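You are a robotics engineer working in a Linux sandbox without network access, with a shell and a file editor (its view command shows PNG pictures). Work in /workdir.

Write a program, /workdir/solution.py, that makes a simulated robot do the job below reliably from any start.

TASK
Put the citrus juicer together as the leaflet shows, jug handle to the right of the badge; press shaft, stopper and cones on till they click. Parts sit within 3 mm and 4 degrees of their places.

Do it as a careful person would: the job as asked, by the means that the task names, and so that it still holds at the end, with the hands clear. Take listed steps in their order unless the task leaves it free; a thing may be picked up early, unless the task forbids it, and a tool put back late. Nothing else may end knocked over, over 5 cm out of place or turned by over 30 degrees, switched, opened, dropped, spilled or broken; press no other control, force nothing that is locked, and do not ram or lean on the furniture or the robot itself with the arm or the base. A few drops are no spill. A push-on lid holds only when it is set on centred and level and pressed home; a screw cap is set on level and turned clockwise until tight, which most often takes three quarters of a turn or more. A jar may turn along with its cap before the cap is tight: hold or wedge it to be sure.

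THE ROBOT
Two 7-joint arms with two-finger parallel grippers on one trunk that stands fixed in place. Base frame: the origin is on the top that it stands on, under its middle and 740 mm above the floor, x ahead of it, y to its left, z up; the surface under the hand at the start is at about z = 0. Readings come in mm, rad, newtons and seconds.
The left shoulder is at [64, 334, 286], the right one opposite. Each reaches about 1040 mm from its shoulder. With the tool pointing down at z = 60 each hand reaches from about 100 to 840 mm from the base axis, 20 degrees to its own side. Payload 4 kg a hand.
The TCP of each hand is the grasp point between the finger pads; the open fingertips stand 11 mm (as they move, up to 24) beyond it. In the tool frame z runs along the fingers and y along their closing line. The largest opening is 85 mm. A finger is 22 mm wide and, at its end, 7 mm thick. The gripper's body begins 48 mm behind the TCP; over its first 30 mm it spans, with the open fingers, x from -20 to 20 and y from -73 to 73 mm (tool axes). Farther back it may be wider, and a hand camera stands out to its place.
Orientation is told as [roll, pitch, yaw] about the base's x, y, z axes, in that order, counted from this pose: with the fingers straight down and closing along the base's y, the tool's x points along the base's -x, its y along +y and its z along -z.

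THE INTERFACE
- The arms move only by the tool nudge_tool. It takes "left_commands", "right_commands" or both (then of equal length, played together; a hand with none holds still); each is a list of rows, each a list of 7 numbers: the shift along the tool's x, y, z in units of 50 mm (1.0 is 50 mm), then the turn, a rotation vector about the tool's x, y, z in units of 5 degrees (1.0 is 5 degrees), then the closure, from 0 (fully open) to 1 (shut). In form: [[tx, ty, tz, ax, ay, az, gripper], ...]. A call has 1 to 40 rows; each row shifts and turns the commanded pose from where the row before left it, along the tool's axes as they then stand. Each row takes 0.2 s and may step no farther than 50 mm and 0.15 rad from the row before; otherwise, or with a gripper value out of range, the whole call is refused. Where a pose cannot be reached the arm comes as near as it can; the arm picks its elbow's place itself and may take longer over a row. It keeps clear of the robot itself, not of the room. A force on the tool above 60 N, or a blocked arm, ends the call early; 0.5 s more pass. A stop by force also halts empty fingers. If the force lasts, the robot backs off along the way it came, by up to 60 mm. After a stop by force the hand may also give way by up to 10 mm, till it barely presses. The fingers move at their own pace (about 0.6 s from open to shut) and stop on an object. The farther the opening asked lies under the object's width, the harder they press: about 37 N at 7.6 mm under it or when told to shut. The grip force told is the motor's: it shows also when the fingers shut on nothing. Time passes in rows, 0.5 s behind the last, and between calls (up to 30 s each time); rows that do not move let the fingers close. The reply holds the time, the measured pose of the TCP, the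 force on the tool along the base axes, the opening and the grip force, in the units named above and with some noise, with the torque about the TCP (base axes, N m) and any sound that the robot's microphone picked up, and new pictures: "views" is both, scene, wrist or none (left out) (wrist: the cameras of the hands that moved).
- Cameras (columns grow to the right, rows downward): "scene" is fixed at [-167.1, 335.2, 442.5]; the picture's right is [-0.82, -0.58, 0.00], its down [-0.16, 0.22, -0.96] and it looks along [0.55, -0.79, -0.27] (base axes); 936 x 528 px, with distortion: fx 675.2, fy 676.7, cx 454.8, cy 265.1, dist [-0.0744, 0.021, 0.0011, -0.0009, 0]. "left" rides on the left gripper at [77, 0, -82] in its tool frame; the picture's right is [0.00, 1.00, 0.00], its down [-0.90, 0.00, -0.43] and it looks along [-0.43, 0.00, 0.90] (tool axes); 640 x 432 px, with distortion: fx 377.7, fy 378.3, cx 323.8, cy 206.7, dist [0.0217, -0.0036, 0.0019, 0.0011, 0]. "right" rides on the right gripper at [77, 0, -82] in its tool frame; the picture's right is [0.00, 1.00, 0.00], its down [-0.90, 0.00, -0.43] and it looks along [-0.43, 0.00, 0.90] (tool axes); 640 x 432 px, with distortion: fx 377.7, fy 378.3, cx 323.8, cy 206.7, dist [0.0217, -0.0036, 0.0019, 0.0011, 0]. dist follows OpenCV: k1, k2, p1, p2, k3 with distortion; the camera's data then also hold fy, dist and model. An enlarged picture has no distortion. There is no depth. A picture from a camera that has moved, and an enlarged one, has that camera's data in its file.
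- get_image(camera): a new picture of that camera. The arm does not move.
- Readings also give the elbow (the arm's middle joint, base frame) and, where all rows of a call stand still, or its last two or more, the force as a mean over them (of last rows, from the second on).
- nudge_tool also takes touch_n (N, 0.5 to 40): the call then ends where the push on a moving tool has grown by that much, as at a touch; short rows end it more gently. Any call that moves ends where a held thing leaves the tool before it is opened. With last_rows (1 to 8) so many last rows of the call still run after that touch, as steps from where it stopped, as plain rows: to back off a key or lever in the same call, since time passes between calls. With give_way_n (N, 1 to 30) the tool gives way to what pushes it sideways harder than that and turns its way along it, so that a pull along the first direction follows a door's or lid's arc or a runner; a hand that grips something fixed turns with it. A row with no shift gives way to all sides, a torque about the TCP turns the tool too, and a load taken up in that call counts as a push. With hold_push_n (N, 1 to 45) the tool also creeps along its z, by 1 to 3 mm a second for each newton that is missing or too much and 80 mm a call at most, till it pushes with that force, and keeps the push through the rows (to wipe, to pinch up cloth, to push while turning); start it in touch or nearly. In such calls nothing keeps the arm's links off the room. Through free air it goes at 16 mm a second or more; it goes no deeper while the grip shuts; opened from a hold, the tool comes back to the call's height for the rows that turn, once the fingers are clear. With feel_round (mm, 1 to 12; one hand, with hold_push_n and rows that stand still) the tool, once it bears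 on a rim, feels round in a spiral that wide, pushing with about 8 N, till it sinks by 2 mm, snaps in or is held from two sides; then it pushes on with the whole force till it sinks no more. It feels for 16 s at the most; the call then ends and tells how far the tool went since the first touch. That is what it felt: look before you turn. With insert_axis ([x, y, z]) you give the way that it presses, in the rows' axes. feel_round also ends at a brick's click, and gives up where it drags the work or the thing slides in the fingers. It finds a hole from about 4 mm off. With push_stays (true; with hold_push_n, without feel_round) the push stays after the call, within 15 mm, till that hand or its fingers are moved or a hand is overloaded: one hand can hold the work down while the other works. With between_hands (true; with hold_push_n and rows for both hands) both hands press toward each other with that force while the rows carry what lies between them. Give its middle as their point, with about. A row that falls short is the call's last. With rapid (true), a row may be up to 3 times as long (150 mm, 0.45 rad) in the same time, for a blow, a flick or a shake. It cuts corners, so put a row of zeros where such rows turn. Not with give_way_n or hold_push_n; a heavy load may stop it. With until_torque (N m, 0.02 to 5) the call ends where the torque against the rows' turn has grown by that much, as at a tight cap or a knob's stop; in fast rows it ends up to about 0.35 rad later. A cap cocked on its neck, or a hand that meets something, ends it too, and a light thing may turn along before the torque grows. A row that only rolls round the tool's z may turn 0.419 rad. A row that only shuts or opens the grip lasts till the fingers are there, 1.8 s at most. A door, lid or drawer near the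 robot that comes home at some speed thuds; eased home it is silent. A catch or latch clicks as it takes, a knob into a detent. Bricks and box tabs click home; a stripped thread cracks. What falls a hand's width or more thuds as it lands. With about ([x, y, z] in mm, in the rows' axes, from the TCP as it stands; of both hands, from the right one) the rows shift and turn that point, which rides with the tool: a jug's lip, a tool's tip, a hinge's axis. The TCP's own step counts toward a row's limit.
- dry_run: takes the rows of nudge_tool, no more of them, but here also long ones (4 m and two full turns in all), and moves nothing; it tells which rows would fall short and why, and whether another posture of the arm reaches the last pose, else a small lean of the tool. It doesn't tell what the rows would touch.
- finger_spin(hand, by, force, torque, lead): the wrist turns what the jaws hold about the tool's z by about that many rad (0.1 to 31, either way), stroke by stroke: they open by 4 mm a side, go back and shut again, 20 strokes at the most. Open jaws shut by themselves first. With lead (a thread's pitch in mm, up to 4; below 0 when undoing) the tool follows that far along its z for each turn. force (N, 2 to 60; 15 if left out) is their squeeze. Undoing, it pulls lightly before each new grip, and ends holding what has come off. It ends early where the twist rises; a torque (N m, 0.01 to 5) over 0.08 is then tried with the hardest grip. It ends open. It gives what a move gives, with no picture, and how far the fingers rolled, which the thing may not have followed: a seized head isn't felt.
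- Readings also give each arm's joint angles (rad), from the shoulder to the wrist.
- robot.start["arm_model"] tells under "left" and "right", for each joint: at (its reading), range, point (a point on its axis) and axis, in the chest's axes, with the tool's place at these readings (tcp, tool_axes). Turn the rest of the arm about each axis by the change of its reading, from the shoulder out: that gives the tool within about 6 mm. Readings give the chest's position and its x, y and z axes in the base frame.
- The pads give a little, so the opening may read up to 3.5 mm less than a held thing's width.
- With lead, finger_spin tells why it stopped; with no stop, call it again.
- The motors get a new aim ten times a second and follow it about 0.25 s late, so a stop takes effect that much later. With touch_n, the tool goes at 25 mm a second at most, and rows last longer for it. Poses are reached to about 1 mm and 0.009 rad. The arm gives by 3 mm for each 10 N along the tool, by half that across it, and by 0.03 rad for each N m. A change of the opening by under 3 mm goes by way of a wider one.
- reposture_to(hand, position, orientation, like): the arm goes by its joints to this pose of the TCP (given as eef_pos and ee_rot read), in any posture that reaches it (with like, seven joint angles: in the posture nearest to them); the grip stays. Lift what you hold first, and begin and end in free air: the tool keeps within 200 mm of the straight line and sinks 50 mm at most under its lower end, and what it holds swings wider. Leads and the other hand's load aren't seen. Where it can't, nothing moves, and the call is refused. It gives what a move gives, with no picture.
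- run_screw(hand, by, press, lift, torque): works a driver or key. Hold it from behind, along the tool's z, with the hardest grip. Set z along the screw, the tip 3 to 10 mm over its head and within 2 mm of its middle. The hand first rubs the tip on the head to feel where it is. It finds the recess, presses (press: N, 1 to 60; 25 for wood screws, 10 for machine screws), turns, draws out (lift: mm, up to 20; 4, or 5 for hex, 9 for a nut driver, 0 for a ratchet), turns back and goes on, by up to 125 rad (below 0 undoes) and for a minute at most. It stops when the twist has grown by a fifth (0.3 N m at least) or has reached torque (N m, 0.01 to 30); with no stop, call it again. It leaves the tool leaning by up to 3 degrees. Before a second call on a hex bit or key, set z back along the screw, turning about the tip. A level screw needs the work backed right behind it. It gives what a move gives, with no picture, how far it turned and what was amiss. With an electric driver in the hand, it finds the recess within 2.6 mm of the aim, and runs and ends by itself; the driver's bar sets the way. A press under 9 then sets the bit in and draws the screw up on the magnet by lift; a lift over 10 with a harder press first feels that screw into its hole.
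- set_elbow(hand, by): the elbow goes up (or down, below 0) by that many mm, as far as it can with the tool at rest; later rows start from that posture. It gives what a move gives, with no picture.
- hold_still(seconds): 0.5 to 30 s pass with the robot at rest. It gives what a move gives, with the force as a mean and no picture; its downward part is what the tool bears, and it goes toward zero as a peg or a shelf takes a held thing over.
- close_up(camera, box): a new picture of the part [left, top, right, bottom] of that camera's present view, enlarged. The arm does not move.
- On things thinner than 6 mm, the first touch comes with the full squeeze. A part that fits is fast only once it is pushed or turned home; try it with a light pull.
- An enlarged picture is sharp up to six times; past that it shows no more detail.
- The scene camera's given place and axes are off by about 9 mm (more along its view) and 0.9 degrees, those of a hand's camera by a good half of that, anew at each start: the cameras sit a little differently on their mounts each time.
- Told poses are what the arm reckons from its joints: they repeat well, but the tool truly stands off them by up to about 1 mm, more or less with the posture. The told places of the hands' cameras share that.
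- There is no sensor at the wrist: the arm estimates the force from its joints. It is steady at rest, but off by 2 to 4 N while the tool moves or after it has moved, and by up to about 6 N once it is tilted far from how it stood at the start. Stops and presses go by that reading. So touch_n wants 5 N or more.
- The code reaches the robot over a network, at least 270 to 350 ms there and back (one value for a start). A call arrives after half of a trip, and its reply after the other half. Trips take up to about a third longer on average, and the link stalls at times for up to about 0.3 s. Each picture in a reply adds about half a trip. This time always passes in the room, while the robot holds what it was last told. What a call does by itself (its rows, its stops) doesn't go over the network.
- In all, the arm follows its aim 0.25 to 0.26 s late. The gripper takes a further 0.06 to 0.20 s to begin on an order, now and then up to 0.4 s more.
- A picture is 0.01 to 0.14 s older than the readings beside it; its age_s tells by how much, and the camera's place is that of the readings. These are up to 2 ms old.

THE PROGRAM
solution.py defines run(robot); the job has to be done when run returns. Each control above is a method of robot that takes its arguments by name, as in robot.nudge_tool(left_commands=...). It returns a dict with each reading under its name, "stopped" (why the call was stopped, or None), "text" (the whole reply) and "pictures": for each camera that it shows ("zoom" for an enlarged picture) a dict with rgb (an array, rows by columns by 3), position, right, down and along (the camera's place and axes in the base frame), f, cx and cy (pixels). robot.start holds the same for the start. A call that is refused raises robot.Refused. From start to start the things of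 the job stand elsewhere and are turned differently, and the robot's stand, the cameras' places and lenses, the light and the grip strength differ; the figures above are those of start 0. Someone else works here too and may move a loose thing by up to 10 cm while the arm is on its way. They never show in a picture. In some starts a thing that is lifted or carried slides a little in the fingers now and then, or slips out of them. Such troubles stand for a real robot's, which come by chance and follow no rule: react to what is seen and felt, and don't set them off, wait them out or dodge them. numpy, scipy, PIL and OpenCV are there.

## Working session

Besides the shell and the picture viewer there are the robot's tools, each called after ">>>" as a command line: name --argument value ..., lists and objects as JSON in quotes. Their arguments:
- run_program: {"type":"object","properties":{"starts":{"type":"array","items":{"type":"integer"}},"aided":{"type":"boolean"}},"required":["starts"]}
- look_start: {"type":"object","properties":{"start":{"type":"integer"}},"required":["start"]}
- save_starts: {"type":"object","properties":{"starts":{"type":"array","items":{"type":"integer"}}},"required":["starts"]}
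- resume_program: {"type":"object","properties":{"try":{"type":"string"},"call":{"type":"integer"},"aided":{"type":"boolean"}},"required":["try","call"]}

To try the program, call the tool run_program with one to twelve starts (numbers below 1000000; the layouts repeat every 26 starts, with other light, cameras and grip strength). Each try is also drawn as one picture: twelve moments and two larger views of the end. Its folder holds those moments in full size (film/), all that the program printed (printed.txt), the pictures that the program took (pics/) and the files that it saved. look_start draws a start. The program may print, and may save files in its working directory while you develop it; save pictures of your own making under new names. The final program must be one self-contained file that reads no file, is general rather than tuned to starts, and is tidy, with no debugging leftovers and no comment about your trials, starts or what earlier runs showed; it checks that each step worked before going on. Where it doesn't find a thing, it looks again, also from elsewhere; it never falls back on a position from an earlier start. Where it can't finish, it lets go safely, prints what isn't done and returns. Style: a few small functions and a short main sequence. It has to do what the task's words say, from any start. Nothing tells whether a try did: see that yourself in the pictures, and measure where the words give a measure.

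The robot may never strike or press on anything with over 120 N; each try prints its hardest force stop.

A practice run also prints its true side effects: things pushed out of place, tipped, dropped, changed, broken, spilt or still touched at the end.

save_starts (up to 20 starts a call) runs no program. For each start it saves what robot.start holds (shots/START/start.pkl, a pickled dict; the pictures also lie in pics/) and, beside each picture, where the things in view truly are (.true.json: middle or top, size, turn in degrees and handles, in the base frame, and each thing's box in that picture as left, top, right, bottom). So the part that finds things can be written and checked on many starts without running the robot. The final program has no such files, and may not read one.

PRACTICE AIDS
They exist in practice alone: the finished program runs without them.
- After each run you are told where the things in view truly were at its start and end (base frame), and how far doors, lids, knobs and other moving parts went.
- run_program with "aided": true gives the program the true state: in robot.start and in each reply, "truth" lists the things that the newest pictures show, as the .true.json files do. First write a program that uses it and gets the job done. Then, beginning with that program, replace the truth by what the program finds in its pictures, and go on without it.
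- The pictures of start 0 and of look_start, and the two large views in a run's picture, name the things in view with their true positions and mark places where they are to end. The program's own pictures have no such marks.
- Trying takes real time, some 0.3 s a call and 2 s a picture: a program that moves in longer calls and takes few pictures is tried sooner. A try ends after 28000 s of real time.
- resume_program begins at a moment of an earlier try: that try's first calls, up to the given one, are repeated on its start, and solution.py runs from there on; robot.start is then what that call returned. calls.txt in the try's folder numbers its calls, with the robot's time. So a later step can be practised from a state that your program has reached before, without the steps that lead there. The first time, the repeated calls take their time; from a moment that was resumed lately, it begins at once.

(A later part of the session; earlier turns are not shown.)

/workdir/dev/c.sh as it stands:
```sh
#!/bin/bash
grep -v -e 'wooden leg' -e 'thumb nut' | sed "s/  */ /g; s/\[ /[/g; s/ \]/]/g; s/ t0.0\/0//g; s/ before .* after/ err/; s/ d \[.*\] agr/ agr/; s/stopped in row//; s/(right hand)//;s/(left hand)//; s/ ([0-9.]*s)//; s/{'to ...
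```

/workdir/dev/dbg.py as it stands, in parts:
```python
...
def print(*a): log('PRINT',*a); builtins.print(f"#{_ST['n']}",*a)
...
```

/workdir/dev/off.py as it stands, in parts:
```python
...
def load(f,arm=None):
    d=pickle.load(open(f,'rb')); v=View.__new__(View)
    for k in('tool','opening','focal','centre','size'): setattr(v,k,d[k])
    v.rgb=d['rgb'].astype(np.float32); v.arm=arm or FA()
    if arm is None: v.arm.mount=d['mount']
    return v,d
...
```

>>> run_program --starts '[224,225,226,227,228,229,230,231,232,233,234,235]'

```text
start 224: the program ran to its end; ended at 1115 s after 530 calls; force stops 0; side effects: none; picture: runs/077_start224/film.png
truly, at the start (base frame, mm): juicer base middle [175.0, -13.0, 35.0], turned -115.0 degrees; juice jug middle [208.0, -310.0, 35.0], turned -88.0 degrees; fine juice sieve middle [181.0, 210.0, 14.0], turned 17.0 degrees; pulp strainer middle [345.0, 209.0, 17.0], turned -86.0 degrees; pulp wiper middle [365.0, 80.0, 8.0], turned -93.0 degrees; dust cover middle [360.0, -215.0, 37.0], turned -90.0 degrees; drive shaft middle [351.0, -34.0, 52.0], turned -116.0 degrees; spout stopper middle [203.0, -177.0, 11.0], turned 137.0 degrees; small reamer cone middle [314.0, 362.0, 20.0], turned 67.0 degrees; large reamer cone middle [310.0, -460.0, 27.0], turned -23.0 degrees; juicer leaflet middle [538.0, -29.0, 133.0], turned -91.0 degrees; press spindle middle [225.0, 485.0, 31.0], turned -90.0 degrees; spindle holder middle [225.0, 485.0, 15.0], turned -90.0 degrees; three-armed plate middle [327.0, 635.0, 9.0], turned -90.0 degrees; wooden leg middle [200.0, 570.0, 30.0], turned -90.0 degrees; wooden leg middle [200.0, 630.0, 30.0], turned -90.0 degrees
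truly, at the end (base frame, mm): juicer base middle [172.0, -71.0, 35.0], turned -112.0 degrees; juice jug middle [170.0, -77.0, 97.0], turned -112.0 degrees; fine juice sieve middle [172.0, -71.0, 133.0], turned 56.0 degrees; pulp strainer middle [172.0, -71.0, 144.0], turned -28.0 degrees; pulp wiper middle [172.0, -71.0, 138.0], turned -112.0 degrees; dust cover middle [172.0, -71.0, 191.0], turned -7.0 degrees; drive shaft middle [172.0, -71.0, 114.0], turned -124.0 degrees; spout stopper middle [201.0, 1.0, 127.0], turned 68.0 degrees; small reamer cone middle [172.0, -71.0, 167.0], turned -43.0 degrees; large reamer cone middle [172.0, -71.0, 177.0], turned -46.0 degrees; wooden leg middle [200.0, 630.0, 30.0], turned -90.0 degrees; wooden leg middle [200.0, 570.0, 30.0], turned -90.0 degrees; wooden leg middle [200.0, 690.0, 30.0], turned -90.0 degrees; press spindle middle [225.0, 485.0, 31.0], turned -90.0 degrees; thumb nut middle [135.0, 630.0, 7.0], turned -90.0 degrees; thumb nut middle [135.0, 565.0, 7.0], turned -90.0 degrees
Setback: the camera's pictures do not agree
Setback: the fine juice sieve is not where it was
Setback: the pulp strainer has slipped out
Setback: the hand has met something or lost its load

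start 225: the program ran to its end; ended at 894 s after 412 calls; force stops 0; side effects: none; picture: runs/077_start225/film.png
truly, at the start (base frame, mm): juicer base middle [215.0, 40.0, 35.0], turned -90.0 degrees; juice jug middle [169.0, -158.0, 35.0], turned -127.0 degrees; fine juice sieve middle [45.0, 167.0, 14.0], turned -105.0 degrees; pulp strainer middle [254.0, 305.0, 17.0], turned -82.0 degrees; pulp wiper middle [335.0, 46.0, 8.0], turned 87.0 degrees; dust cover middle [356.0, -154.0, 37.0], turned -89.0 degrees; drive shaft middle [390.0, 16.0, 52.0], turned -175.0 degrees; spout stopper middle [87.0, 10.0, 11.0], turned -168.0 degrees; small reamer cone middle [401.0, 404.0, 20.0], turned 25.0 degrees; large reamer cone middle [383.0, -334.0, 27.0], turned -29.0 degrees; juicer leaflet middle [533.0, 56.0, 133.0], turned -91.0 degrees; press spindle middle [225.0, 535.0, 31.0], turned -90.0 degrees; spindle holder middle [225.0, 535.0, 15.0], turned -90.0 degrees
truly, at the end (base frame, mm): juicer base middle [215.0, 40.0, 35.0], turned -90.0 degrees; juice jug middle [215.0, 33.0, 97.0], turned -90.0 degrees; fine juice sieve middle [216.0, 40.0, 133.0], turned 23.0 degrees; pulp strainer middle [216.0, 40.0, 144.0], turned 5.0 degrees; pulp wiper middle [214.0, 40.0, 138.0], turned 90.0 degrees; dust cover middle [216.0, 40.0, 191.0], turned -29.0 degrees; drive shaft middle [215.0, 40.0, 114.0], turned -130.0 degrees; spout stopper middle [215.0, 116.0, 127.0], turned -169.0 degrees; small reamer cone middle [215.0, 40.0, 167.0], turned -66.0 degrees; large reamer cone middle [215.0, 40.0, 177.0], turned 19.0 degrees; press spindle middle [225.0, 535.0, 31.0], turned -90.0 degrees; wooden leg middle [200.0, 620.0, 30.0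], turned -90.0 degrees; wooden leg middle [200.0, 680.0, 30.0], turned -90.0 degrees; wooden leg middle [200.0, 740.0, 30.0], turned -90.0 degrees; thumb nut middle [135.0, 615.0, 7.0], turned -90.0 degrees; spindle holder middle [225.0, 535.0, 15.0], turned -90.0 degrees
Setback: the fine juice sieve is not where it was

start 226: the program ran to its end; ended at 945 s after 493 calls; force stops 0; side effects: none; picture: runs/077_start226/film.png
truly, at the start (base frame, mm): juicer base middle [230.0, 94.0, 35.0], turned -102.0 degrees; juice jug middle [192.0, -137.0, 35.0], turned -156.0 degrees; fine juice sieve middle [253.0, 325.0, 14.0], turned -174.0 degrees; pulp strainer middle [401.0, 312.0, 17.0], turned -91.0 degrees; pulp wiper middle [403.0, 38.0, 8.0], turned -82.0 degrees; dust cover middle [392.0, -95.0, 37.0], turned -86.0 degrees; drive shaft middle [99.0, 136.0, 52.0], turned -139.0 degrees; spout stopper middle [384.0, 174.0, 11.0], turned 148.0 degrees; small reamer cone middle [354.0, 463.0, 20.0], turned -31.0 degrees; large reamer cone middle [308.0, -284.0, 27.0], turned 65.0 degrees; juicer leaflet middle [579.0, 90.0, 133.0], turned -90.0 degrees; press spindle middle [275.0, 585.0, 31.0], turned -90.0 degrees; spindle holder middle [275.0, 585.0, 15.0], turned -90.0 degrees; wooden leg middle [250.0, 670.0, 30.0], turned -90.0 degrees; three-armed plate middle [377.0, 735.0, 9.0], turned -90.0 degrees; wooden leg middle [250.0, 730.0, 30.0], turned -90.0 degrees
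truly, at the end (base frame, mm): juicer base middle [230.0, 94.0, 35.0], turned -102.0 degrees; juice jug middle [230.0, 89.0, 97.0], turned -102.0 degrees; fine juice sieve middle [231.0, 94.0, 133.0], turned -97.0 degrees; pulp strainer middle [231.0, 94.0, 144.0], turned -178.0 degrees; pulp wiper middle [230.0, 94.0, 138.0], turned -102.0 degrees; dust cover middle [231.0, 94.0, 191.0], turned -53.0 degrees; drive shaft middle [230.0, 94.0, 114.0], turned -151.0 degrees; spout stopper middle [247.0, 170.0, 127.0], turned 150.0 degrees; large reamer cone middle [230.0, 94.0, 177.0], turned 71.0 degrees; press spindle middle [275.0, 585.0, 31.0], turned -90.0 degrees; wooden leg middle [250.0, 670.0, 30.0], turned -90.0 degrees; wooden leg middle [250.0, 730.0, 30.0], turned -90.0 degrees; thumb nut middle [185.0, 665.0, 7.0], turned -90.0 degrees; spindle holder middle [275.0, 585.0, 15.0], turned -90.0 degrees; thumb nut middle [185.0, 730.0, 7.0], turned -90.0 degrees; wooden leg middle [250.0, 790.0, 30.0], turned -90.0 degrees
Not done: a catch is open and does not click when pressed.

start 227: the program ran to its end; ended at 952 s after 453 calls; force stops 0; side effects: none; picture: runs/077_start227/film.png
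truly, at the start (base frame, mm): juicer base middle [298.0, -356.0, 35.0], turned -96.0 degrees; juice jug middle [204.0, -666.0, 35.0], turned 53.0 degrees; fine juice sieve middle [184.0, -97.0, 14.0], turned 143.0 degrees; pulp strainer middle [409.0, -140.0, 17.0], turned -170.0 degrees; pulp wiper middle [227.0, -234.0, 8.0], turned -6.0 degrees; dust cover middle [460.0, -565.0, 37.0], turned -90.0 degrees; drive shaft middle [337.0, -475.0, 52.0], turned -168.0 degrees; spout stopper middle [486.0, -427.0, 11.0], turned -134.0 degrees; small reamer cone middle [502.0, 31.0, 20.0], turned 47.0 degrees; large reamer cone middle [379.0, -728.0, 27.0], turned 11.0 degrees; press spindle middle [325.0, 135.0, 31.0], turned -90.0 degrees; juicer leaflet middle [637.0, -330.0, 133.0], turned -89.0 degrees; wooden leg middle [300.0, 220.0, 30.0], turned -90.0 degrees; three-armed plate middle [427.0, 285.0, 9.0], turned -90.0 degrees
truly, at the end (base frame, mm): juicer base middle [244.0, -339.0, 35.0], turned -96.0 degrees; juice jug middle [243.0, -344.0, 97.0], turned -95.0 degrees; fine juice sieve middle [243.0, -339.0, 133.0], turned 120.0 degrees; pulp strainer middle [243.0, -339.0, 144.0], turned -174.0 degrees; pulp wiper middle [243.0, -338.0, 138.0], turned -95.0 degrees; dust cover middle [243.0, -338.0, 191.0], turned -36.0 degrees; drive shaft middle [244.0, -339.0, 114.0], turned -112.0 degrees; spout stopper middle [251.0, -262.0, 127.0], turned -156.0 degrees; large reamer cone middle [244.0, -339.0, 177.0], turned 109.0 degrees
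Setback: the camera's pictures do not agree

start 228: the program ran to its end; ended at 828 s after 397 calls; force stops 0; side effects: none; picture: runs/077_start228/film.png
truly, at the start (base frame, mm): juicer base middle [239.0, 99.0, 35.0], turned -174.0 degrees; juice jug middle [246.0, -101.0, 35.0], turned -170.0 degrees; fine juice sieve middle [199.0, 302.0, 14.0], turned 18.0 degrees; pulp strainer middle [405.0, 282.0, 17.0], turned -59.0 degrees; pulp wiper middle [448.0, 59.0, 8.0], turned -18.0 degrees; dust cover middle [451.0, -121.0, 37.0], turned -97.0 degrees; drive shaft middle [366.0, 109.0, 52.0], turned -47.0 degrees; spout stopper middle [524.0, -289.0, 11.0], turned -86.0 degrees; small reamer cone middle [403.0, 420.0, 20.0], turned -26.0 degrees; large reamer cone middle [338.0, -259.0, 27.0], turned -113.0 degrees; press spindle middle [325.0, 535.0, 31.0], turned -90.0 degrees; spindle holder middle [325.0, 535.0, 15.0], turned -90.0 degrees; wooden leg middle [300.0, 620.0, 30.0], turned -90.0 degrees; juicer leaflet middle [634.0, 21.0, 133.0], turned -91.0 degrees; three-armed plate middle [427.0, 685.0, 9.0], turned -90.0 degrees
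truly, at the end (base frame, mm): juicer base middle [239.0, 99.0, 35.0], turned -174.0 degrees; juice jug middle [233.0, 99.0, 97.0], turned -174.0 degrees; fine juice sieve middle [238.0, 99.0, 133.0], turned -2.0 degrees; pulp strainer middle [238.0, 99.0, 144.0], turned -21.0 degrees; pulp wiper middle [239.0, 99.0, 138.0], turned 6.0 degrees; dust cover middle [237.0, 100.0, 191.0], turned -31.0 degrees; drive shaft middle [239.0, 99.0, 114.0], turned -8.0 degrees; spout stopper middle [316.0, 108.0, 127.0], turned -50.0 degrees; small reamer cone middle [239.0, 99.0, 167.0], turned 73.0 degrees; large reamer cone middle [239.0, 99.0, 177.0], turned -76.0 degrees; wooden leg middle [300.0, 620.0, 30.0], turned -90.0 degrees; press spindle middle [325.0, 535.0, 31.0], turned -90.0 degrees; spindle holder middle [325.0, 535.0, 15.0], turned -90.0 degrees
Setback: the pulp strainer is not where it was

start 229: the program ran to its end; ended at 832 s after 376 calls; force stops 0; side effects: none; picture: runs/077_start229/film.png
truly, at the start (base frame, mm): juicer base middle [210.0, -245.0, 35.0], turned -40.0 degrees; juice jug middle [319.0, -437.0, 35.0], turned 119.0 degrees; fine juice sieve middle [92.0, -117.0, 14.0], turned 150.0 degrees; pulp strainer middle [233.0, 229.0, 17.0], turned -109.0 degrees; pulp wiper middle [344.0, -111.0, 8.0], turned 114.0 degrees; dust cover middle [492.0, -251.0, 37.0], turned -70.0 degrees; drive shaft middle [260.0, 6.0, 52.0], turned 95.0 degrees; spout stopper middle [359.0, -303.0, 11.0], turned 101.0 degrees; small reamer cone middle [113.0, 132.0, 20.0], turned 78.0 degrees; large reamer cone middle [599.0, -342.0, 27.0], turned 94.0 degrees; juicer leaflet middle [487.0, 49.0, 133.0], turned -45.0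 degrees
truly, at the end (base frame, mm): juicer base middle [210.0, -245.0, 35.0], turned -40.0 degrees; juice jug middle [215.0, -249.0, 97.0], turned -40.0 degrees; fine juice sieve middle [211.0, -245.0, 133.0], turned -144.0 degrees; pulp strainer middle [211.0, -244.0, 144.0], turned 151.0 degrees; pulp wiper middle [210.0, -245.0, 138.0], turned -40.0 degrees; dust cover middle [211.0, -243.0, 191.0], turned -35.0 degrees; drive shaft middle [210.0, -245.0, 114.0], turned 116.0 degrees; spout stopper middle [151.0, -195.0, 127.0], turned -132.0 degrees; small reamer cone middle [210.0, -245.0, 167.0], turned 84.0 degrees; large reamer cone middle [210.0, -245.0, 177.0], turned 98.0 degrees; juicer leaflet middle [487.0, 49.0, 133.0], turned -45.0 degrees

start 230: the program ran to its end; ended at 807 s after 375 calls; force stops 0; side effects: none; picture: runs/077_start230/film.png
truly, at the start (base frame, mm): juicer base middle [266.0, -168.0, 35.0], turned 111.0 degrees; juice jug middle [280.0, -420.0, 35.0], turned 112.0 degrees; fine juice sieve middle [261.0, 45.0, 14.0], turned 170.0 degrees; pulp strainer middle [434.0, 64.0, 17.0], turned -90.0 degrees; pulp wiper middle [405.0, -75.0, 8.0], turned 105.0 degrees; dust cover middle [460.0, -365.0, 37.0], turned -90.0 degrees; drive shaft middle [462.0, 180.0, 52.0], turned 169.0 degrees; spout stopper middle [494.0, -170.0, 11.0], turned 137.0 degrees; small reamer cone middle [311.0, 174.0, 20.0], turned -149.0 degrees; large reamer cone middle [318.0, -593.0, 27.0], turned 126.0 degrees; juicer leaflet middle [634.0, -130.0, 133.0], turned -91.0 degrees; press spindle middle [325.0, 335.0, 31.0], turned -90.0 degrees; spindle holder middle [325.0, 335.0, 15.0], turned -90.0 degrees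; wooden leg middle [300.0, 420.0, 30.0], turned -90.0 degrees; wooden leg middle [300.0, 480.0, 30.0], turned -90.0 degrees; three-armed plate middle [427.0, 485.0, 9.0], turned -90.0 degrees
truly, at the end (base frame, mm): juicer base middle [266.0, -168.0, 35.0], turned 111.0 degrees; juice jug middle [264.0, -162.0, 97.0], turned 110.0 degrees; fine juice sieve middle [267.0, -167.0, 133.0], turned -170.0 degrees; pulp strainer middle [267.0, -167.0, 144.0], turned -119.0 degrees; pulp wiper middle [266.0, -167.0, 138.0], turned 111.0 degrees; dust cover middle [267.0, -166.0, 191.0], turned -30.0 degrees; drive shaft middle [266.0, -168.0, 114.0], turned -111.0 degrees; spout stopper middle [293.0, -240.0, 127.0], turned -156.0 degrees; small reamer cone middle [266.0, -168.0, 167.0], turned -146.0 degrees; large reamer cone middle [266.0, -168.0, 177.0], turned -88.0 degrees
Setback: the fingers missed the pulp wiper

start 231: the program ran to its end; ended at 856 s after 419 calls; force stops 0; side effects: none; picture: runs/077_start231/film.png
truly, at the start (base frame, mm): juicer base middle [289.0, -672.0, 35.0], turned 161.0 degrees; juice jug middle [255.0, -951.0, 35.0], turned 103.0 degrees; fine juice sieve middle [234.0, -478.0, 14.0], turned -116.0 degrees; pulp strainer middle [411.0, -455.0, 17.0], turned -91.0 degrees; pulp wiper middle [461.0, -619.0, 8.0], turned -105.0 degrees; dust cover middle [440.0, -858.0, 37.0], turned -102.0 degrees; drive shaft middle [350.0, -287.0, 52.0], turned 144.0 degrees; spout stopper middle [216.0, -788.0, 11.0], turned -6.0 degrees; small reamer cone middle [443.0, -307.0, 20.0], turned -3.0 degrees; large reamer cone middle [482.0, -1008.0, 27.0], turned -85.0 degrees; press spindle middle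 [325.0, -165.0, 31.0], turned -90.0 degrees; three-armed plate middle [427.0, -15.0, 9.0], turned -90.0 degrees; wooden leg middle [300.0, -80.0, 30.0], turned -90.0 degrees; spindle holder middle [325.0, -165.0, 15.0], turned -90.0 degrees; pasta press leaflet middle [629.0, 170.0, 133.0], turned -90.0 degrees; pasta press base middle [320.0, 170.0, 48.0], turned -90.0 degrees
truly, at the end (base frame, mm): juicer base middle [289.0, -672.0, 35.0], turned 161.0 degrees; juice jug middle [284.0, -670.0, 97.0], turned 160.0 degrees; fine juice sieve middle [289.0, -672.0, 133.0], turned -102.0 degrees; pulp strainer middle [289.0, -672.0, 144.0], turned -95.0 degrees; pulp wiper middle [289.0, -672.0, 138.0], turned 160.0 degrees; dust cover middle [289.0, -672.0, 191.0], turned -59.0 degrees; drive shaft middle [289.0, -672.0, 114.0], turned 96.0 degrees; spout stopper middle [362.0, -698.0, 127.0], turned 64.0 degrees; small reamer cone middle [289.0, -672.0, 167.0], turned -7.0 degrees; large reamer cone middle [289.0, -672.0, 177.0], turned -88.0 degrees
Setback: the hand has met something or lost its load
Setback: the hand has met something or lost its load

start 232: the program ran to its end; ended at 1019 s after 488 calls; force stops 0; side effects: none; picture: runs/077_start232/film.png
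truly, at the start (base frame, mm): juicer base middle [322.0, 61.0, 35.0], turned -89.0 degrees; juice jug middle [288.0, -133.0, 35.0], turned 85.0 degrees; fine juice sieve middle [271.0, 365.0, 14.0], turned -58.0 degrees; pulp strainer middle [440.0, 310.0, 17.0], turned -90.0 degrees; pulp wiper middle [424.0, 1.0, 8.0], turned 90.0 degrees; dust cover middle [443.0, -150.0, 37.0], turned -82.0 degrees; drive shaft middle [434.0, 171.0, 52.0], turned 70.0 degrees; spout stopper middle [316.0, 200.0, 11.0], turned 69.0 degrees; small reamer cone middle [551.0, 385.0, 20.0], turned -163.0 degrees; large reamer cone middle [496.0, -316.0, 27.0], turned -68.0 degrees; press spindle middle [325.0, 585.0, 31.0], turned -90.0 degrees; spindle holder middle [325.0, 585.0, 15.0], turned -90.0 degrees; wooden leg middle [300.0, 670.0, 30.0], turned -90.0 degrees; juicer leaflet middle [629.0, 90.0, 133.0], turned -90.0 degrees; wooden leg middle [300.0, 730.0, 30.0], turned -90.0 degrees; three-armed plate middle [427.0, 735.0, 9.0], turned -90.0 degrees
truly, at the end (base frame, mm): juicer base middle [322.0, 61.0, 35.0], turned -89.0 degrees; juice jug middle [322.0, 54.0, 97.0], turned -89.0 degrees; fine juice sieve middle [321.0, 61.0, 133.0], turned -71.0 degrees; pulp strainer middle [321.0, 61.0, 144.0], turned -176.0 degrees; pulp wiper middle [322.0, 60.0, 138.0], turned 92.0 degrees; dust cover middle [321.0, 62.0, 191.0], turned -20.0 degrees; drive shaft middle [322.0, 61.0, 114.0], turned 73.0 degrees; spout stopper middle [320.0, 137.0, 127.0], turned 101.0 degrees; small reamer cone middle [322.0, 61.0, 167.0], turned 139.0 degrees; large reamer cone middle [322.0, 61.0, 177.0], turned 157.0 degrees; press spindle middle [325.0, 585.0, 31.0], turned -90.0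 degrees; wooden leg middle [300.0, 670.0, 30.0], turned -90.0 degrees; thumb nut middle [235.0, 665.0, 7.0], turned -90.0 degrees; wooden leg middle [300.0, 730.0, 30.0], turned -90.0 degrees; spindle holder middle [325.0, 585.0, 15.0], turned -90.0 degrees; thumb nut middle [235.0, 730.0, 7.0], turned -90.0 degrees
Setback: the hand has met something or lost its load
Setback: the pulp wiper has slipped out

start 233: the program ran to its end; ended at 784 s after 363 calls; force stops 0; side effects: none; picture: runs/077_start233/film.png
truly, at the start (base frame, mm): juicer base middle [314.0, -658.0, 35.0], turned -87.0 degrees; juice jug middle [183.0, -894.0, 35.0], turned 94.0 degrees; fine juice sieve middle [226.0, -471.0, 14.0], turned -178.0 degrees; pulp strainer middle [535.0, -323.0, 17.0], turned 97.0 degrees; pulp wiper middle [445.0, -737.0, 8.0], turned -92.0 degrees; dust cover middle [366.0, -890.0, 37.0], turned 109.0 degrees; drive shaft middle [433.0, -596.0, 52.0], turned 75.0 degrees; spout stopper middle [480.0, -944.0, 11.0], turned 123.0 degrees; small reamer cone middle [341.0, -315.0, 20.0], turned 83.0 degrees; large reamer cone middle [251.0, -1039.0, 27.0], turned 93.0 degrees; press spindle middle [325.0, -165.0, 31.0], turned -90.0 degrees; three-armed plate middle [427.0, -15.0, 9.0], turned -90.0 degrees; wooden leg middle [300.0, -80.0, 30.0], turned -90.0 degrees; wooden leg middle [300.0, -20.0, 30.0], turned -90.0 degrees; wooden leg middle [300.0, 40.0, 30.0], turned -90.0 degrees; spindle holder middle [325.0, -165.0, 15.0], turned -90.0 degrees
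truly, at the end (base frame, mm): juicer base middle [314.0, -658.0, 35.0], turned -87.0 degrees; juice jug middle [315.0, -665.0, 97.0], turned -87.0 degrees; fine juice sieve middle [313.0, -659.0, 133.0], turned -160.0 degrees; pulp strainer middle [313.0, -659.0, 144.0], turned 101.0 degrees; pulp wiper middle [314.0, -658.0, 138.0], turned -86.0 degrees; dust cover middle [312.0, -659.0, 191.0], turned 158.0 degrees; drive shaft middle [314.0, -658.0, 114.0], turned 64.0 degrees; spout stopper middle [310.0, -582.0, 127.0], turned -86.0 degrees; small reamer cone middle [314.0, -658.0, 167.0], turned 71.0 degrees; large reamer cone middle [314.0, -658.0, 177.0], turned 98.0 degrees

start 234: the program ran to its end; ended at 910 s after 408 calls; force stops 0; side effects: none; picture: runs/077_start234/film.png
truly, at the start (base frame, mm): juicer base middle [315.0, -660.0, 35.0], turned -90.0 degrees; juice jug middle [255.0, -877.0, 35.0], turned -50.0 degrees; fine juice sieve middle [231.0, -473.0, 14.0], turned -3.0 degrees; pulp strainer middle [436.0, -329.0, 17.0], turned 73.0 degrees; pulp wiper middle [449.0, -641.0, 8.0], turned 110.0 degrees; dust cover middle [453.0, -896.0, 37.0], turned -97.0 degrees; drive shaft middle [368.0, -469.0, 52.0], turned 125.0 degrees; spout stopper middle [488.0, -1059.0, 11.0], turned -55.0 degrees; small reamer cone middle [280.0, -324.0, 20.0], turned 166.0 degrees; large reamer cone middle [343.0, -1061.0, 27.0], turned 62.0 degrees; press spindle middle [325.0, -165.0, 31.0], turned -90.0 degrees; three-armed plate middle [427.0, -15.0, 9.0], turned -90.0 degrees; spindle holder middle [325.0, -165.0, 15.0], turned -90.0 degrees; pasta press leaflet middle [629.0, 170.0, 133.0], turned -90.0 degrees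; pasta press base middle [320.0, 170.0, 48.0], turned -90.0 degrees
truly, at the end (base frame, mm): juicer base middle [315.0, -660.0, 35.0], turned -90.0 degrees; juice jug middle [315.0, -667.0, 97.0], turned -90.0 degrees; fine juice sieve middle [315.0, -660.0, 133.0], turned 14.0 degrees; pulp strainer middle [315.0, -661.0, 144.0], turned -31.0 degrees; pulp wiper middle [314.0, -661.0, 138.0], turned 90.0 degrees; dust cover middle [315.0, -660.0, 191.0], turned -97.0 degrees; drive shaft middle [315.0, -660.0, 114.0], turned 96.0 degrees; spout stopper middle [315.0, -584.0, 127.0], turned 124.0 degrees; small reamer cone middle [315.0, -660.0, 167.0], turned 106.0 degrees; large reamer cone middle [315.0, -660.0, 177.0], turned 78.0 degrees
Setback: the hand has met something or lost its load

start 235: the program ran to its end; ended at 767 s after 390 calls; force stops 0; side effects: none; picture: runs/077_start235/film.png
truly, at the start (base frame, mm): juicer base middle [273.0, -177.0, 35.0], turned -115.0 degrees; juice jug middle [217.0, -454.0, 35.0], turned 96.0 degrees; fine juice sieve middle [250.0, 20.0, 14.0], turned 144.0 degrees; pulp strainer middle [457.0, 195.0, 17.0], turned -139.0 degrees; pulp wiper middle [434.0, -170.0, 8.0], turned -83.0 degrees; dust cover middle [438.0, -377.0, 37.0], turned -106.0 degrees; drive shaft middle [305.0, 211.0, 52.0], turned 130.0 degrees; spout stopper middle [461.0, 79.0, 11.0], turned 13.0 degrees; small reamer cone middle [423.0, -30.0, 20.0], turned -81.0 degrees; large reamer cone middle [479.0, -534.0, 27.0], turned -24.0 degrees; juicer leaflet middle [629.0, -160.0, 133.0], turned -90.0 degrees; press spindle middle [325.0, 335.0, 31.0], turned -90.0 degrees; spindle holder middle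 [325.0, 335.0, 15.0], turned -90.0 degrees; wooden leg middle [300.0, 420.0, 30.0], turned -90.0 degrees
truly, at the end (base frame, mm): juicer base middle [273.0, -177.0, 35.0], turned -115.0 degrees; juice jug middle [271.0, -183.0, 97.0], turned -114.0 degrees; fine juice sieve middle [273.0, -177.0, 133.0], turned 150.0 degrees; pulp strainer middle [272.0, -177.0, 144.0], turned -104.0 degrees; pulp wiper middle [272.0, -177.0, 138.0], turned -114.0 degrees; dust cover middle [272.0, -177.0, 191.0], turned -25.0 degrees; drive shaft middle [273.0, -177.0, 114.0], turned 73.0 degrees; spout stopper middle [305.0, -107.0, 127.0], turned 20.0 degrees; small reamer cone middle [273.0, -177.0, 167.0], turned -60.0 degrees; large reamer cone middle [273.0, -177.0, 177.0], turned 85.0 degrees
Setback: the hand has met something or lost its load
```

```bash
cd /workdir; cat > dev/calls.py <<'E'
import sys
for run in sys.argv[1:]:
    rows=[l.split() for l in open(f'/workdir/runs/{run}/calls.txt')]
    out=[];prev=0
    for r in rows:
        try: n,t,k=int(r[0]),float(r[1]),r[3]
        except: continue
        d=t-prev;prev=t
        tag={'nudge_tool':'n','reposture_to':'R','close_up':'Z','get_image':'I'}.get(k,k)
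        if tag=='n' and d<1.7: tag='d'
        if out and out[-1][1]==tag: out[-1][2]+=1
        else: out.append([n,tag,1,t])
    print(run,' '.join(f"{n}:{tag}x{c}" for n,tag,c,t in out if c>3 and tag=='d'))
E
python dev/calls.py $(cd runs; ls -d 07[057]_*); cat > solution.py <<'E'
def run(robot):
    print([l for l in robot.start['text'].splitlines() if l.startswith(('heard','time')) or 'eef' in l or 'ft_' in l or 'rot' in l], robot.start.get('stopped'))
E
```

```text
070_start200 75:dx11 163:dx17 300:dx12 348:dx12
070_start201 94:dx16 173:dx17 309:dx13 353:dx10
070_start202 75:dx14 150:dx10 222:dx16 313:dx10 355:dx4
070_start203 74:dx16 172:dx11 252:dx18 332:dx12 374:dx13
070_start204 73:dx15 149:dx13 280:dx31 317:dx31 354:dx31 391:dx31 454:dx11
070_start205 74:dx16 153:dx13 327:dx14 371:dx8
070_start206 93:dx13 168:dx13 300:dx9 355:dx9
070_start207 75:dx14 174:dx13 307:dx12 350:dx4
070_start208 80:dx11 183:dx12 258:dx17 308:dx18 360:dx8 398:dx6
070_start209 92:dx17 171:dx18 306:dx12 349:dx10
070_start210 75:dx11 208:dx11 414:dx12 547:dx14 590:dx4
070_start211 74:dx13 182:dx17 264:dx20 348:dx11 412:dx12
075_start212 73:dx10 149:dx12 224:dx16 300:dx12 346:dx9
075_start213 75:dx12 152:dx12 304:dx11 391:dx4
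075_start214 74:dx17 153:dx14 286:dx15 332:dx7
075_start215 103:dx12 196:dx14 333:dx12 376:dx6
075_start216 82:dx16 164:dx17 300:dx18 349:dx10
075_start217 77:dx15 155:dx13 288:dx12 330:dx6
075_start218 74:dx14 165:dx19 263:dx15 398:dx11 441:dx9
075_start219 74:dx10 149:dx12 279:dx11 321:dx6
075_start220 80:dx15 156:dx10 299:dx11 340:dx6
075_start221 74:dx16 169:dx12 301:dx7 340:dx8
075_start222 74:dx16 153:dx19 225:dx13 358:dx13 402:dx11
075_start223 75:dx13 169:dx14 303:dx14 370:dx8
077_start224 104:dx10 194:dx11 389:dx20 444:dx11 487:dx12
077_start225 74:dx15 169:dx13 329:dx15 376:dx5
077_start226 75:dx12 164:dx12 296:dx14 316:dx31 353:dx31 390:dx31 452:dx10
077_start227 93:dx16 171:dx17 286:dx6 311:dx22 366:dx17 413:dx8
077_start228 75:dx12 148:dx13 315:dx11 358:dx8
077_start229 74:dx10 164:dx11 299:dx10 339:dx6
077_start230 73:dx11 145:dx11 298:dx9 338:dx6
077_start231 80:dx11 183:dx13 344:dx8 382:dx6
077_start232 75:dx12 121:dx18 188:dx12 393:dx10 449:dx8
077_start233 75:dx13 153:dx10 284:dx11 326:dx6
077_start234 80:dx10 155:dx10 326:dx11 367:dx10
077_start235 105:dx12 179:dx14 311:dx11 352:dx7
```

>>> resume_program --try "077_start226" --call 308 --aided true

```text
start 226: the program ran to its end; ended at 646 s after 0 calls; force stops 0; side effects: none; picture: runs/078_start226/film.png
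truly, at the start (base frame, mm): juicer base middle [230.0, 94.0, 35.0], turned -102.0 degrees; juice jug middle [192.0, -137.0, 35.0], turned -156.0 degrees; fine juice sieve middle [253.0, 325.0, 14.0], turned -174.0 degrees; pulp strainer middle [401.0, 312.0, 17.0], turned -91.0 degrees; pulp wiper middle [403.0, 38.0, 8.0], turned -82.0 degrees; dust cover middle [392.0, -95.0, 37.0], turned -86.0 degrees; drive shaft middle [99.0, 136.0, 52.0], turned -139.0 degrees; spout stopper middle [384.0, 174.0, 11.0], turned 148.0 degrees; small reamer cone middle [354.0, 463.0, 20.0], turned -31.0 degrees; large reamer cone middle [308.0, -284.0, 27.0], turned 65.0 degrees; juicer leaflet middle [579.0, 90.0, 133.0], turned -90.0 degrees; press spindle middle [275.0, 585.0, 31.0], turned -90.0 degrees; spindle holder middle [275.0, 585.0, 15.0], turned -90.0 degrees; wooden leg middle [250.0, 670.0, 30.0], turned -90.0 degrees; three-armed plate middle [377.0, 735.0, 9.0], turned -90.0 degrees; wooden leg middle [250.0, 730.0, 30.0], turned -90.0 degrees
truly, at the end (base frame, mm): juicer base middle [230.0, 94.0, 35.0], turned -102.0 degrees; juice jug middle [230.0, 88.0, 97.0], turned -101.0 degrees; fine juice sieve middle [232.0, 93.0, 133.0], turned -97.0 degrees; pulp strainer middle [232.0, 93.0, 144.0], turned -178.0 degrees; dust cover middle [392.0, -95.0, 37.0], turned -86.0 degrees; drive shaft middle [230.0, 94.0, 114.0], turned -151.0 degrees; spout stopper middle [246.0, 169.0, 127.0], turned 150.0 degrees; small reamer cone middle [230.0, 94.0, 167.0], turned -42.0 degrees; large reamer cone middle [308.0, -284.0, 27.0], turned 65.0 degrees; juicer leaflet middle [579.0, 90.0, 133.0], turned -90.0 degrees
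['time: 646.1', 'left_eef_pos: [231.2, 91.9, 216.1]', 'left_ee_rot: [0.004, 0.004, 0.585]', 'left_ft_force: [-1.7, -1.1, -0.2]', 'left_wrist_torque: [0.16, -0.23, -0.01]', 'left_width: 0.0', 'left_gripper_force: 23.7', 'left_joint angles: [0.853, 0.089, -0.093, 2.089, 0.005, 0.967, 1.609]', 'left_elbow: [88.1, 306.1, 704.9]', 'right_eef_pos: [380.1, -323.0, 430.2]', 'right_ee_rot: [-0.003, 0.0, -3.117]', 'right_ft_force: [1.4, 0.1, 0.2]', 'heard: snap, pop'] None
```

```bash
cd /workdir; python - <<'E'
import re,glob,numpy as np,collections,pickle
np.set_printoptions(precision=1,suppress=True,linewidth=200)
def rot(a): a=np.radians(a); return np.array([[np.cos(a),-np.sin(a)],[np.sin(a),np.cos(a)]])
R=collections.defaultdict(list)
for f in sorted(glob.glob('runs/06[456]_*/log.txt')):
    L=[l.strip() for l in open(f)]
    ps=sorted(glob.glob(f[:-7]+'v*.pkl'))
    if not ps: continue
    T=pickle.load(open(ps[-1],'rb'))['T']; ax=np.mean([T[k]['centre'][:2] for k in('juicer base','drive shaft')],0)
    part=None
    for s in L:
        if s.startswith('> press '): part=s[8:]
        m=re.match(r'#(\d+) t\d+ nud . \[(.*?)\] \[(.*?)\]',s)
        if m and part and 'snap' in s:
            p=np.array(m[2].split(','),float); y=float(m[3].split()[2])
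            R[part].append((rot(-y)@(p[:2]-ax),'pop' in s,f[9:17])); part=None
for p in('small reamer cone','large reamer cone'):
    v=np.array([r[0] for r in R[p]]); print(p,len(v),v.mean(0),v.std(0),np.sort(np.hypot(*v.T)),[r for r in R[p] if r[1]])
E
grep -n -B6 -A1 "heard: snap, pop'\]$" runs/066_start123/log.txt | dev/c.sh | head -12; grep -l "heard.*pop" runs/06[456]_*/log.txt | wc -l;  grep -h "PRINT.*pop" runs/06[456]_*/log.txt | sed 's/^ *//' | sort | uniq -c
```

```text
small reamer cone 24 [-0.2 -0.1] [1.  0.8] [0.  0.2 0.4 0.5 0.5 0.6 0.9 0.9 1.  1.  1.  1.  1.  1.  1.1 1.1 1.1 1.2 1.6 1.6 1.9 2.  2.2 2.2] []
large reamer cone 24 [0.1 0. ] [0.9 0.8] [0.1 0.3 0.3 0.4 0.5 0.6 0.6 0.6 0.6 0.7 0.8 0.8 0.9 1.  1.  1.  1.1 1.2 1.4 1.5 1.9 1.9 2.3 2.9] [(array([-0.1,  0.3]), True, 'start123')]
527- #360 r [298.9, -355.1, 230.9] [-0.1 0.1 -96.6] F [-1.2, 2.3, -1.1] w 0.0 21.8 
528- #361 r [298.8, -355.1, 230.6] [-0.1 0.1 -96.6] F [-0.8, 0.8, -2.5] w 0.0 22.1 
529- #362 r [299.2, -354.9, 231.1] [-0.1 0.1 -96.6] F [-0.7, 0.5, -2.3] w 0.0 21.7 
530- #363 r [299.3, -354.9, 231.1] [-0.1 0.1 -96.6] F [-1.5, 1.5, -3.9] w 0.0 22.0 
531- #364 r [299.4, -354.9, 231.0] [-0.1 0.1 -96.6] F [-0.4, 0.1, -3.7] w 0.0 21.1 
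532- PRINT ['heard: snap, pop'] large reamer cone
533: #365 r [298.8, -355.9, 230.5] [-0.1 0.1 -96.6] F [-0.6, 1.3, -4.3] w 0.0 21.6 ['heard: snap, pop']
534- #366 r [299.0, -355.5, 240.9] [-0.1 0.1 -96.6] F [-0.2, 1.6, -4.7] w 0.0 21.9 
10
      2 PRINT ['heard: pop'] juice jug
      2 PRINT ['heard: pop'] pulp strainer
      4 PRINT ['heard: pop'] pulp wiper
      1 PRINT ['heard: pop'] small reamer cone
      1 PRINT ['heard: snap, pop'] large reamer cone
```

```bash
cd /workdir; cat > solution.py <<'E'
import time
def run(robot):
    for s in (5.4,5.6,5.8,6.0,6.2):
        r=robot.nudge_tool(left_commands=[[0,0,s/50,0,0,0,1],[0,0,-s/50,0,0,0,1]])
        h=[l for l in r['text'].splitlines() if l.startswith('heard')]
        print(s,r['left_eef_pos'],h)
        if h: break
E
```

```text
(no output)
```

>>> resume_program --try "077_start226" --call 307 --aided true

```text
start 226: the program ran to its end; ended at 646 s after 1 calls; force stops 0; side effects: none; picture: runs/079_start226/film.png
truly, at the start (base frame, mm): juicer base middle [230.0, 94.0, 35.0], turned -102.0 degrees; juice jug middle [192.0, -137.0, 35.0], turned -156.0 degrees; fine juice sieve middle [253.0, 325.0, 14.0], turned -174.0 degrees; pulp strainer middle [401.0, 312.0, 17.0], turned -91.0 degrees; pulp wiper middle [403.0, 38.0, 8.0], turned -82.0 degrees; dust cover middle [392.0, -95.0, 37.0], turned -86.0 degrees; drive shaft middle [99.0, 136.0, 52.0], turned -139.0 degrees; spout stopper middle [384.0, 174.0, 11.0], turned 148.0 degrees; small reamer cone middle [354.0, 463.0, 20.0], turned -31.0 degrees; large reamer cone middle [308.0, -284.0, 27.0], turned 65.0 degrees; juicer leaflet middle [579.0, 90.0, 133.0], turned -90.0 degrees; press spindle middle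 [275.0, 585.0, 31.0], turned -90.0 degrees; spindle holder middle [275.0, 585.0, 15.0], turned -90.0 degrees; wooden leg middle [250.0, 670.0, 30.0], turned -90.0 degrees; three-armed plate middle [377.0, 735.0, 9.0], turned -90.0 degrees; wooden leg middle [250.0, 730.0, 30.0], turned -90.0 degrees
truly, at the end (base frame, mm): juicer base middle [230.0, 94.0, 35.0], turned -102.0 degrees; juice jug middle [230.0, 88.0, 97.0], turned -101.0 degrees; fine juice sieve middle [232.0, 93.0, 133.0], turned -97.0 degrees; pulp strainer middle [232.0, 93.0, 144.0], turned -178.0 degrees; dust cover middle [392.0, -95.0, 37.0], turned -86.0 degrees; drive shaft middle [230.0, 94.0, 114.0], turned -151.0 degrees; spout stopper middle [246.0, 169.0, 127.0], turned 150.0 degrees; small reamer cone middle [230.0, 94.0, 167.0], turned -42.0 degrees; large reamer cone middle [308.0, -284.0, 27.0], turned 65.0 degrees; juicer leaflet middle [579.0, 90.0, 133.0], turned -90.0 degrees
5.4 [231.1, 92.0, 215.9] ['heard: snap, pop']
```

>>> resume_program --try "077_start226" --call 307 --aided true

```text
start 226: the program ran to its end; ended at 646 s after 1 calls; force stops 0; side effects: none; picture: runs/080_start226/film.png
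truly, at the start (base frame, mm): juicer base middle [230.0, 94.0, 35.0], turned -102.0 degrees; juice jug middle [192.0, -137.0, 35.0], turned -156.0 degrees; fine juice sieve middle [253.0, 325.0, 14.0], turned -174.0 degrees; pulp strainer middle [401.0, 312.0, 17.0], turned -91.0 degrees; pulp wiper middle [403.0, 38.0, 8.0], turned -82.0 degrees; dust cover middle [392.0, -95.0, 37.0], turned -86.0 degrees; drive shaft middle [99.0, 136.0, 52.0], turned -139.0 degrees; spout stopper middle [384.0, 174.0, 11.0], turned 148.0 degrees; small reamer cone middle [354.0, 463.0, 20.0], turned -31.0 degrees; large reamer cone middle [308.0, -284.0, 27.0], turned 65.0 degrees; juicer leaflet middle [579.0, 90.0, 133.0], turned -90.0 degrees; press spindle middle [275.0, 585.0, 31.0], turned -90.0 degrees; spindle holder middle [275.0, 585.0, 15.0], turned -90.0 degrees; wooden leg middle [250.0, 670.0, 30.0], turned -90.0 degrees; three-armed plate middle [377.0, 735.0, 9.0], turned -90.0 degrees; wooden leg middle [250.0, 730.0, 30.0], turned -90.0 degrees
truly, at the end (base frame, mm): juicer base middle [230.0, 94.0, 35.0], turned -102.0 degrees; juice jug middle [230.0, 88.0, 97.0], turned -101.0 degrees; fine juice sieve middle [232.0, 93.0, 133.0], turned -97.0 degrees; pulp strainer middle [232.0, 93.0, 144.0], turned -178.0 degrees; pulp wiper middle [231.0, 94.0, 138.0], turned -101.0 degrees; dust cover middle [392.0, -95.0, 37.0], turned -86.0 degrees; drive shaft middle [230.0, 94.0, 114.0], turned -151.0 degrees; spout stopper middle [246.0, 169.0, 127.0], turned 150.0 degrees; small reamer cone middle [230.0, 94.0, 167.0], turned -42.0 degrees; large reamer cone middle [308.0, -284.0, 27.0], turned 65.0 degrees; juicer leaflet middle [579.0, 90.0, 133.0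], turned -90.0 degrees
5.4 [231.1, 92.0, 215.9] ['heard: snap, pop']
```

```bash
cd /workdir; cat > /tmp/mkx.sh <<'E'
#!/bin/bash
cat > /workdir/solution.py <<F
import numpy as np
def run(robot):
    dx,dy,s0=$1,$2,$3
    if dx or dy: robot.nudge_tool(left_commands=[[dx/50,dy/50,0,0,0,0,1]]+[[0,0,0,0,0,0,1]])
    for s in np.arange(s0,9,.2):
        r=robot.nudge_tool(left_commands=[[0,0,s/50,0,0,0,1],[0,0,-s/50,0,0,0,1]])
        h=[l for l in r['text'].splitlines() if l.startswith('heard')]
        if h: print(dx,dy,s0,round(s,1),r['left_eef_pos'],h); break
F
E
chmod +x /tmp/mkx.sh; /tmp/mkx.sh 0 0 5.7
```

```text
(no output)
```

>>> resume_program --try "077_start226" --call 307 --aided true

```text
start 226: the program ran to its end; ended at 646 s after 1 calls; force stops 0; side effects: none; picture: runs/081_start226/film.png
truly, at the start (base frame, mm): juicer base middle [230.0, 94.0, 35.0], turned -102.0 degrees; juice jug middle [192.0, -137.0, 35.0], turned -156.0 degrees; fine juice sieve middle [253.0, 325.0, 14.0], turned -174.0 degrees; pulp strainer middle [401.0, 312.0, 17.0], turned -91.0 degrees; pulp wiper middle [403.0, 38.0, 8.0], turned -82.0 degrees; dust cover middle [392.0, -95.0, 37.0], turned -86.0 degrees; drive shaft middle [99.0, 136.0, 52.0], turned -139.0 degrees; spout stopper middle [384.0, 174.0, 11.0], turned 148.0 degrees; small reamer cone middle [354.0, 463.0, 20.0], turned -31.0 degrees; large reamer cone middle [308.0, -284.0, 27.0], turned 65.0 degrees; juicer leaflet middle [579.0, 90.0, 133.0], turned -90.0 degrees; press spindle middle [275.0, 585.0, 31.0], turned -90.0 degrees; spindle holder middle [275.0, 585.0, 15.0], turned -90.0 degrees; wooden leg middle [250.0, 670.0, 30.0], turned -90.0 degrees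; three-armed plate middle [377.0, 735.0, 9.0], turned -90.0 degrees; wooden leg middle [250.0, 730.0, 30.0], turned -90.0 degrees
truly, at the end (base frame, mm): juicer base middle [230.0, 94.0, 35.0], turned -102.0 degrees; juice jug middle [230.0, 88.0, 97.0], turned -101.0 degrees; fine juice sieve middle [232.0, 93.0, 133.0], turned -97.0 degrees; pulp strainer middle [232.0, 93.0, 144.0], turned -178.0 degrees; pulp wiper middle [231.0, 94.0, 138.0], turned -101.0 degrees; dust cover middle [392.0, -95.0, 37.0], turned -86.0 degrees; drive shaft middle [230.0, 94.0, 114.0], turned -151.0 degrees; spout stopper middle [246.0, 169.0, 127.0], turned 150.0 degrees; small reamer cone middle [230.0, 94.0, 167.0], turned -42.0 degrees; large reamer cone middle [308.0, -284.0, 27.0], turned 65.0 degrees; juicer leaflet middle [579.0, 90.0, 133.0], turned -90.0 degrees
0 0 5.7 5.7 [231.1, 92.0, 215.9] ['heard: snap, pop']
```

```bash
/tmp/mkx.sh 0 2.4 5.4
```

```text
(no output)
```

>>> resume_program --try "077_start226" --call 307 --aided true

```text
start 226: the program ran to its end; ended at 647 s after 2 calls; force stops 0; side effects: none; picture: runs/082_start226/film.png
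truly, at the start (base frame, mm): juicer base middle [230.0, 94.0, 35.0], turned -102.0 degrees; juice jug middle [192.0, -137.0, 35.0], turned -156.0 degrees; fine juice sieve middle [253.0, 325.0, 14.0], turned -174.0 degrees; pulp strainer middle [401.0, 312.0, 17.0], turned -91.0 degrees; pulp wiper middle [403.0, 38.0, 8.0], turned -82.0 degrees; dust cover middle [392.0, -95.0, 37.0], turned -86.0 degrees; drive shaft middle [99.0, 136.0, 52.0], turned -139.0 degrees; spout stopper middle [384.0, 174.0, 11.0], turned 148.0 degrees; small reamer cone middle [354.0, 463.0, 20.0], turned -31.0 degrees; large reamer cone middle [308.0, -284.0, 27.0], turned 65.0 degrees; juicer leaflet middle [579.0, 90.0, 133.0], turned -90.0 degrees; press spindle middle [275.0, 585.0, 31.0], turned -90.0 degrees; spindle holder middle [275.0, 585.0, 15.0], turned -90.0 degrees; wooden leg middle [250.0, 670.0, 30.0], turned -90.0 degrees; three-armed plate middle [377.0, 735.0, 9.0], turned -90.0 degrees; wooden leg middle [250.0, 730.0, 30.0], turned -90.0 degrees
truly, at the end (base frame, mm): juicer base middle [230.0, 94.0, 35.0], turned -102.0 degrees; juice jug middle [230.0, 88.0, 97.0], turned -101.0 degrees; fine juice sieve middle [232.0, 93.0, 133.0], turned -97.0 degrees; pulp strainer middle [232.0, 93.0, 144.0], turned -178.0 degrees; pulp wiper middle [231.0, 94.0, 138.0], turned -101.0 degrees; dust cover middle [392.0, -95.0, 37.0], turned -86.0 degrees; drive shaft middle [230.0, 94.0, 114.0], turned -151.0 degrees; spout stopper middle [246.0, 169.0, 127.0], turned 150.0 degrees; small reamer cone middle [230.0, 94.0, 167.0], turned -42.0 degrees; large reamer cone middle [308.0, -284.0, 27.0], turned 65.0 degrees; juicer leaflet middle [579.0, 90.0, 133.0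], turned -90.0 degrees
0 2.4 5.4 5.4 [229.8, 94.3, 215.6] ['heard: snap']
```

```bash
/tmp/mkx.sh 0 0 4.5
```

```text
(no output)
```

>>> resume_program --try "077_start226" --call 307 --aided true

```text
start 226: the program ran to its end; ended at 650 s after 4 calls; force stops 0; side effects: none; picture: runs/083_start226/film.png
truly, at the start (base frame, mm): juicer base middle [230.0, 94.0, 35.0], turned -102.0 degrees; juice jug middle [192.0, -137.0, 35.0], turned -156.0 degrees; fine juice sieve middle [253.0, 325.0, 14.0], turned -174.0 degrees; pulp strainer middle [401.0, 312.0, 17.0], turned -91.0 degrees; pulp wiper middle [403.0, 38.0, 8.0], turned -82.0 degrees; dust cover middle [392.0, -95.0, 37.0], turned -86.0 degrees; drive shaft middle [99.0, 136.0, 52.0], turned -139.0 degrees; spout stopper middle [384.0, 174.0, 11.0], turned 148.0 degrees; small reamer cone middle [354.0, 463.0, 20.0], turned -31.0 degrees; large reamer cone middle [308.0, -284.0, 27.0], turned 65.0 degrees; juicer leaflet middle [579.0, 90.0, 133.0], turned -90.0 degrees; press spindle middle [275.0, 585.0, 31.0], turned -90.0 degrees; spindle holder middle [275.0, 585.0, 15.0], turned -90.0 degrees; wooden leg middle [250.0, 670.0, 30.0], turned -90.0 degrees; three-armed plate middle [377.0, 735.0, 9.0], turned -90.0 degrees; wooden leg middle [250.0, 730.0, 30.0], turned -90.0 degrees
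truly, at the end (base frame, mm): juicer base middle [230.0, 94.0, 35.0], turned -102.0 degrees; juice jug middle [230.0, 88.0, 97.0], turned -101.0 degrees; fine juice sieve middle [232.0, 93.0, 133.0], turned -97.0 degrees; pulp strainer middle [232.0, 93.0, 144.0], turned -178.0 degrees; pulp wiper middle [231.0, 94.0, 138.0], turned -101.0 degrees; dust cover middle [392.0, -95.0, 37.0], turned -86.0 degrees; drive shaft middle [230.0, 94.0, 114.0], turned -151.0 degrees; spout stopper middle [246.0, 169.0, 127.0], turned 150.0 degrees; small reamer cone middle [230.0, 94.0, 167.0], turned -42.0 degrees; large reamer cone middle [308.0, -284.0, 27.0], turned 65.0 degrees; juicer leaflet middle [579.0, 90.0, 133.0], turned -90.0 degrees
0 0 4.5 5.1 [231.0, 92.5, 215.9] ['heard: snap']
```

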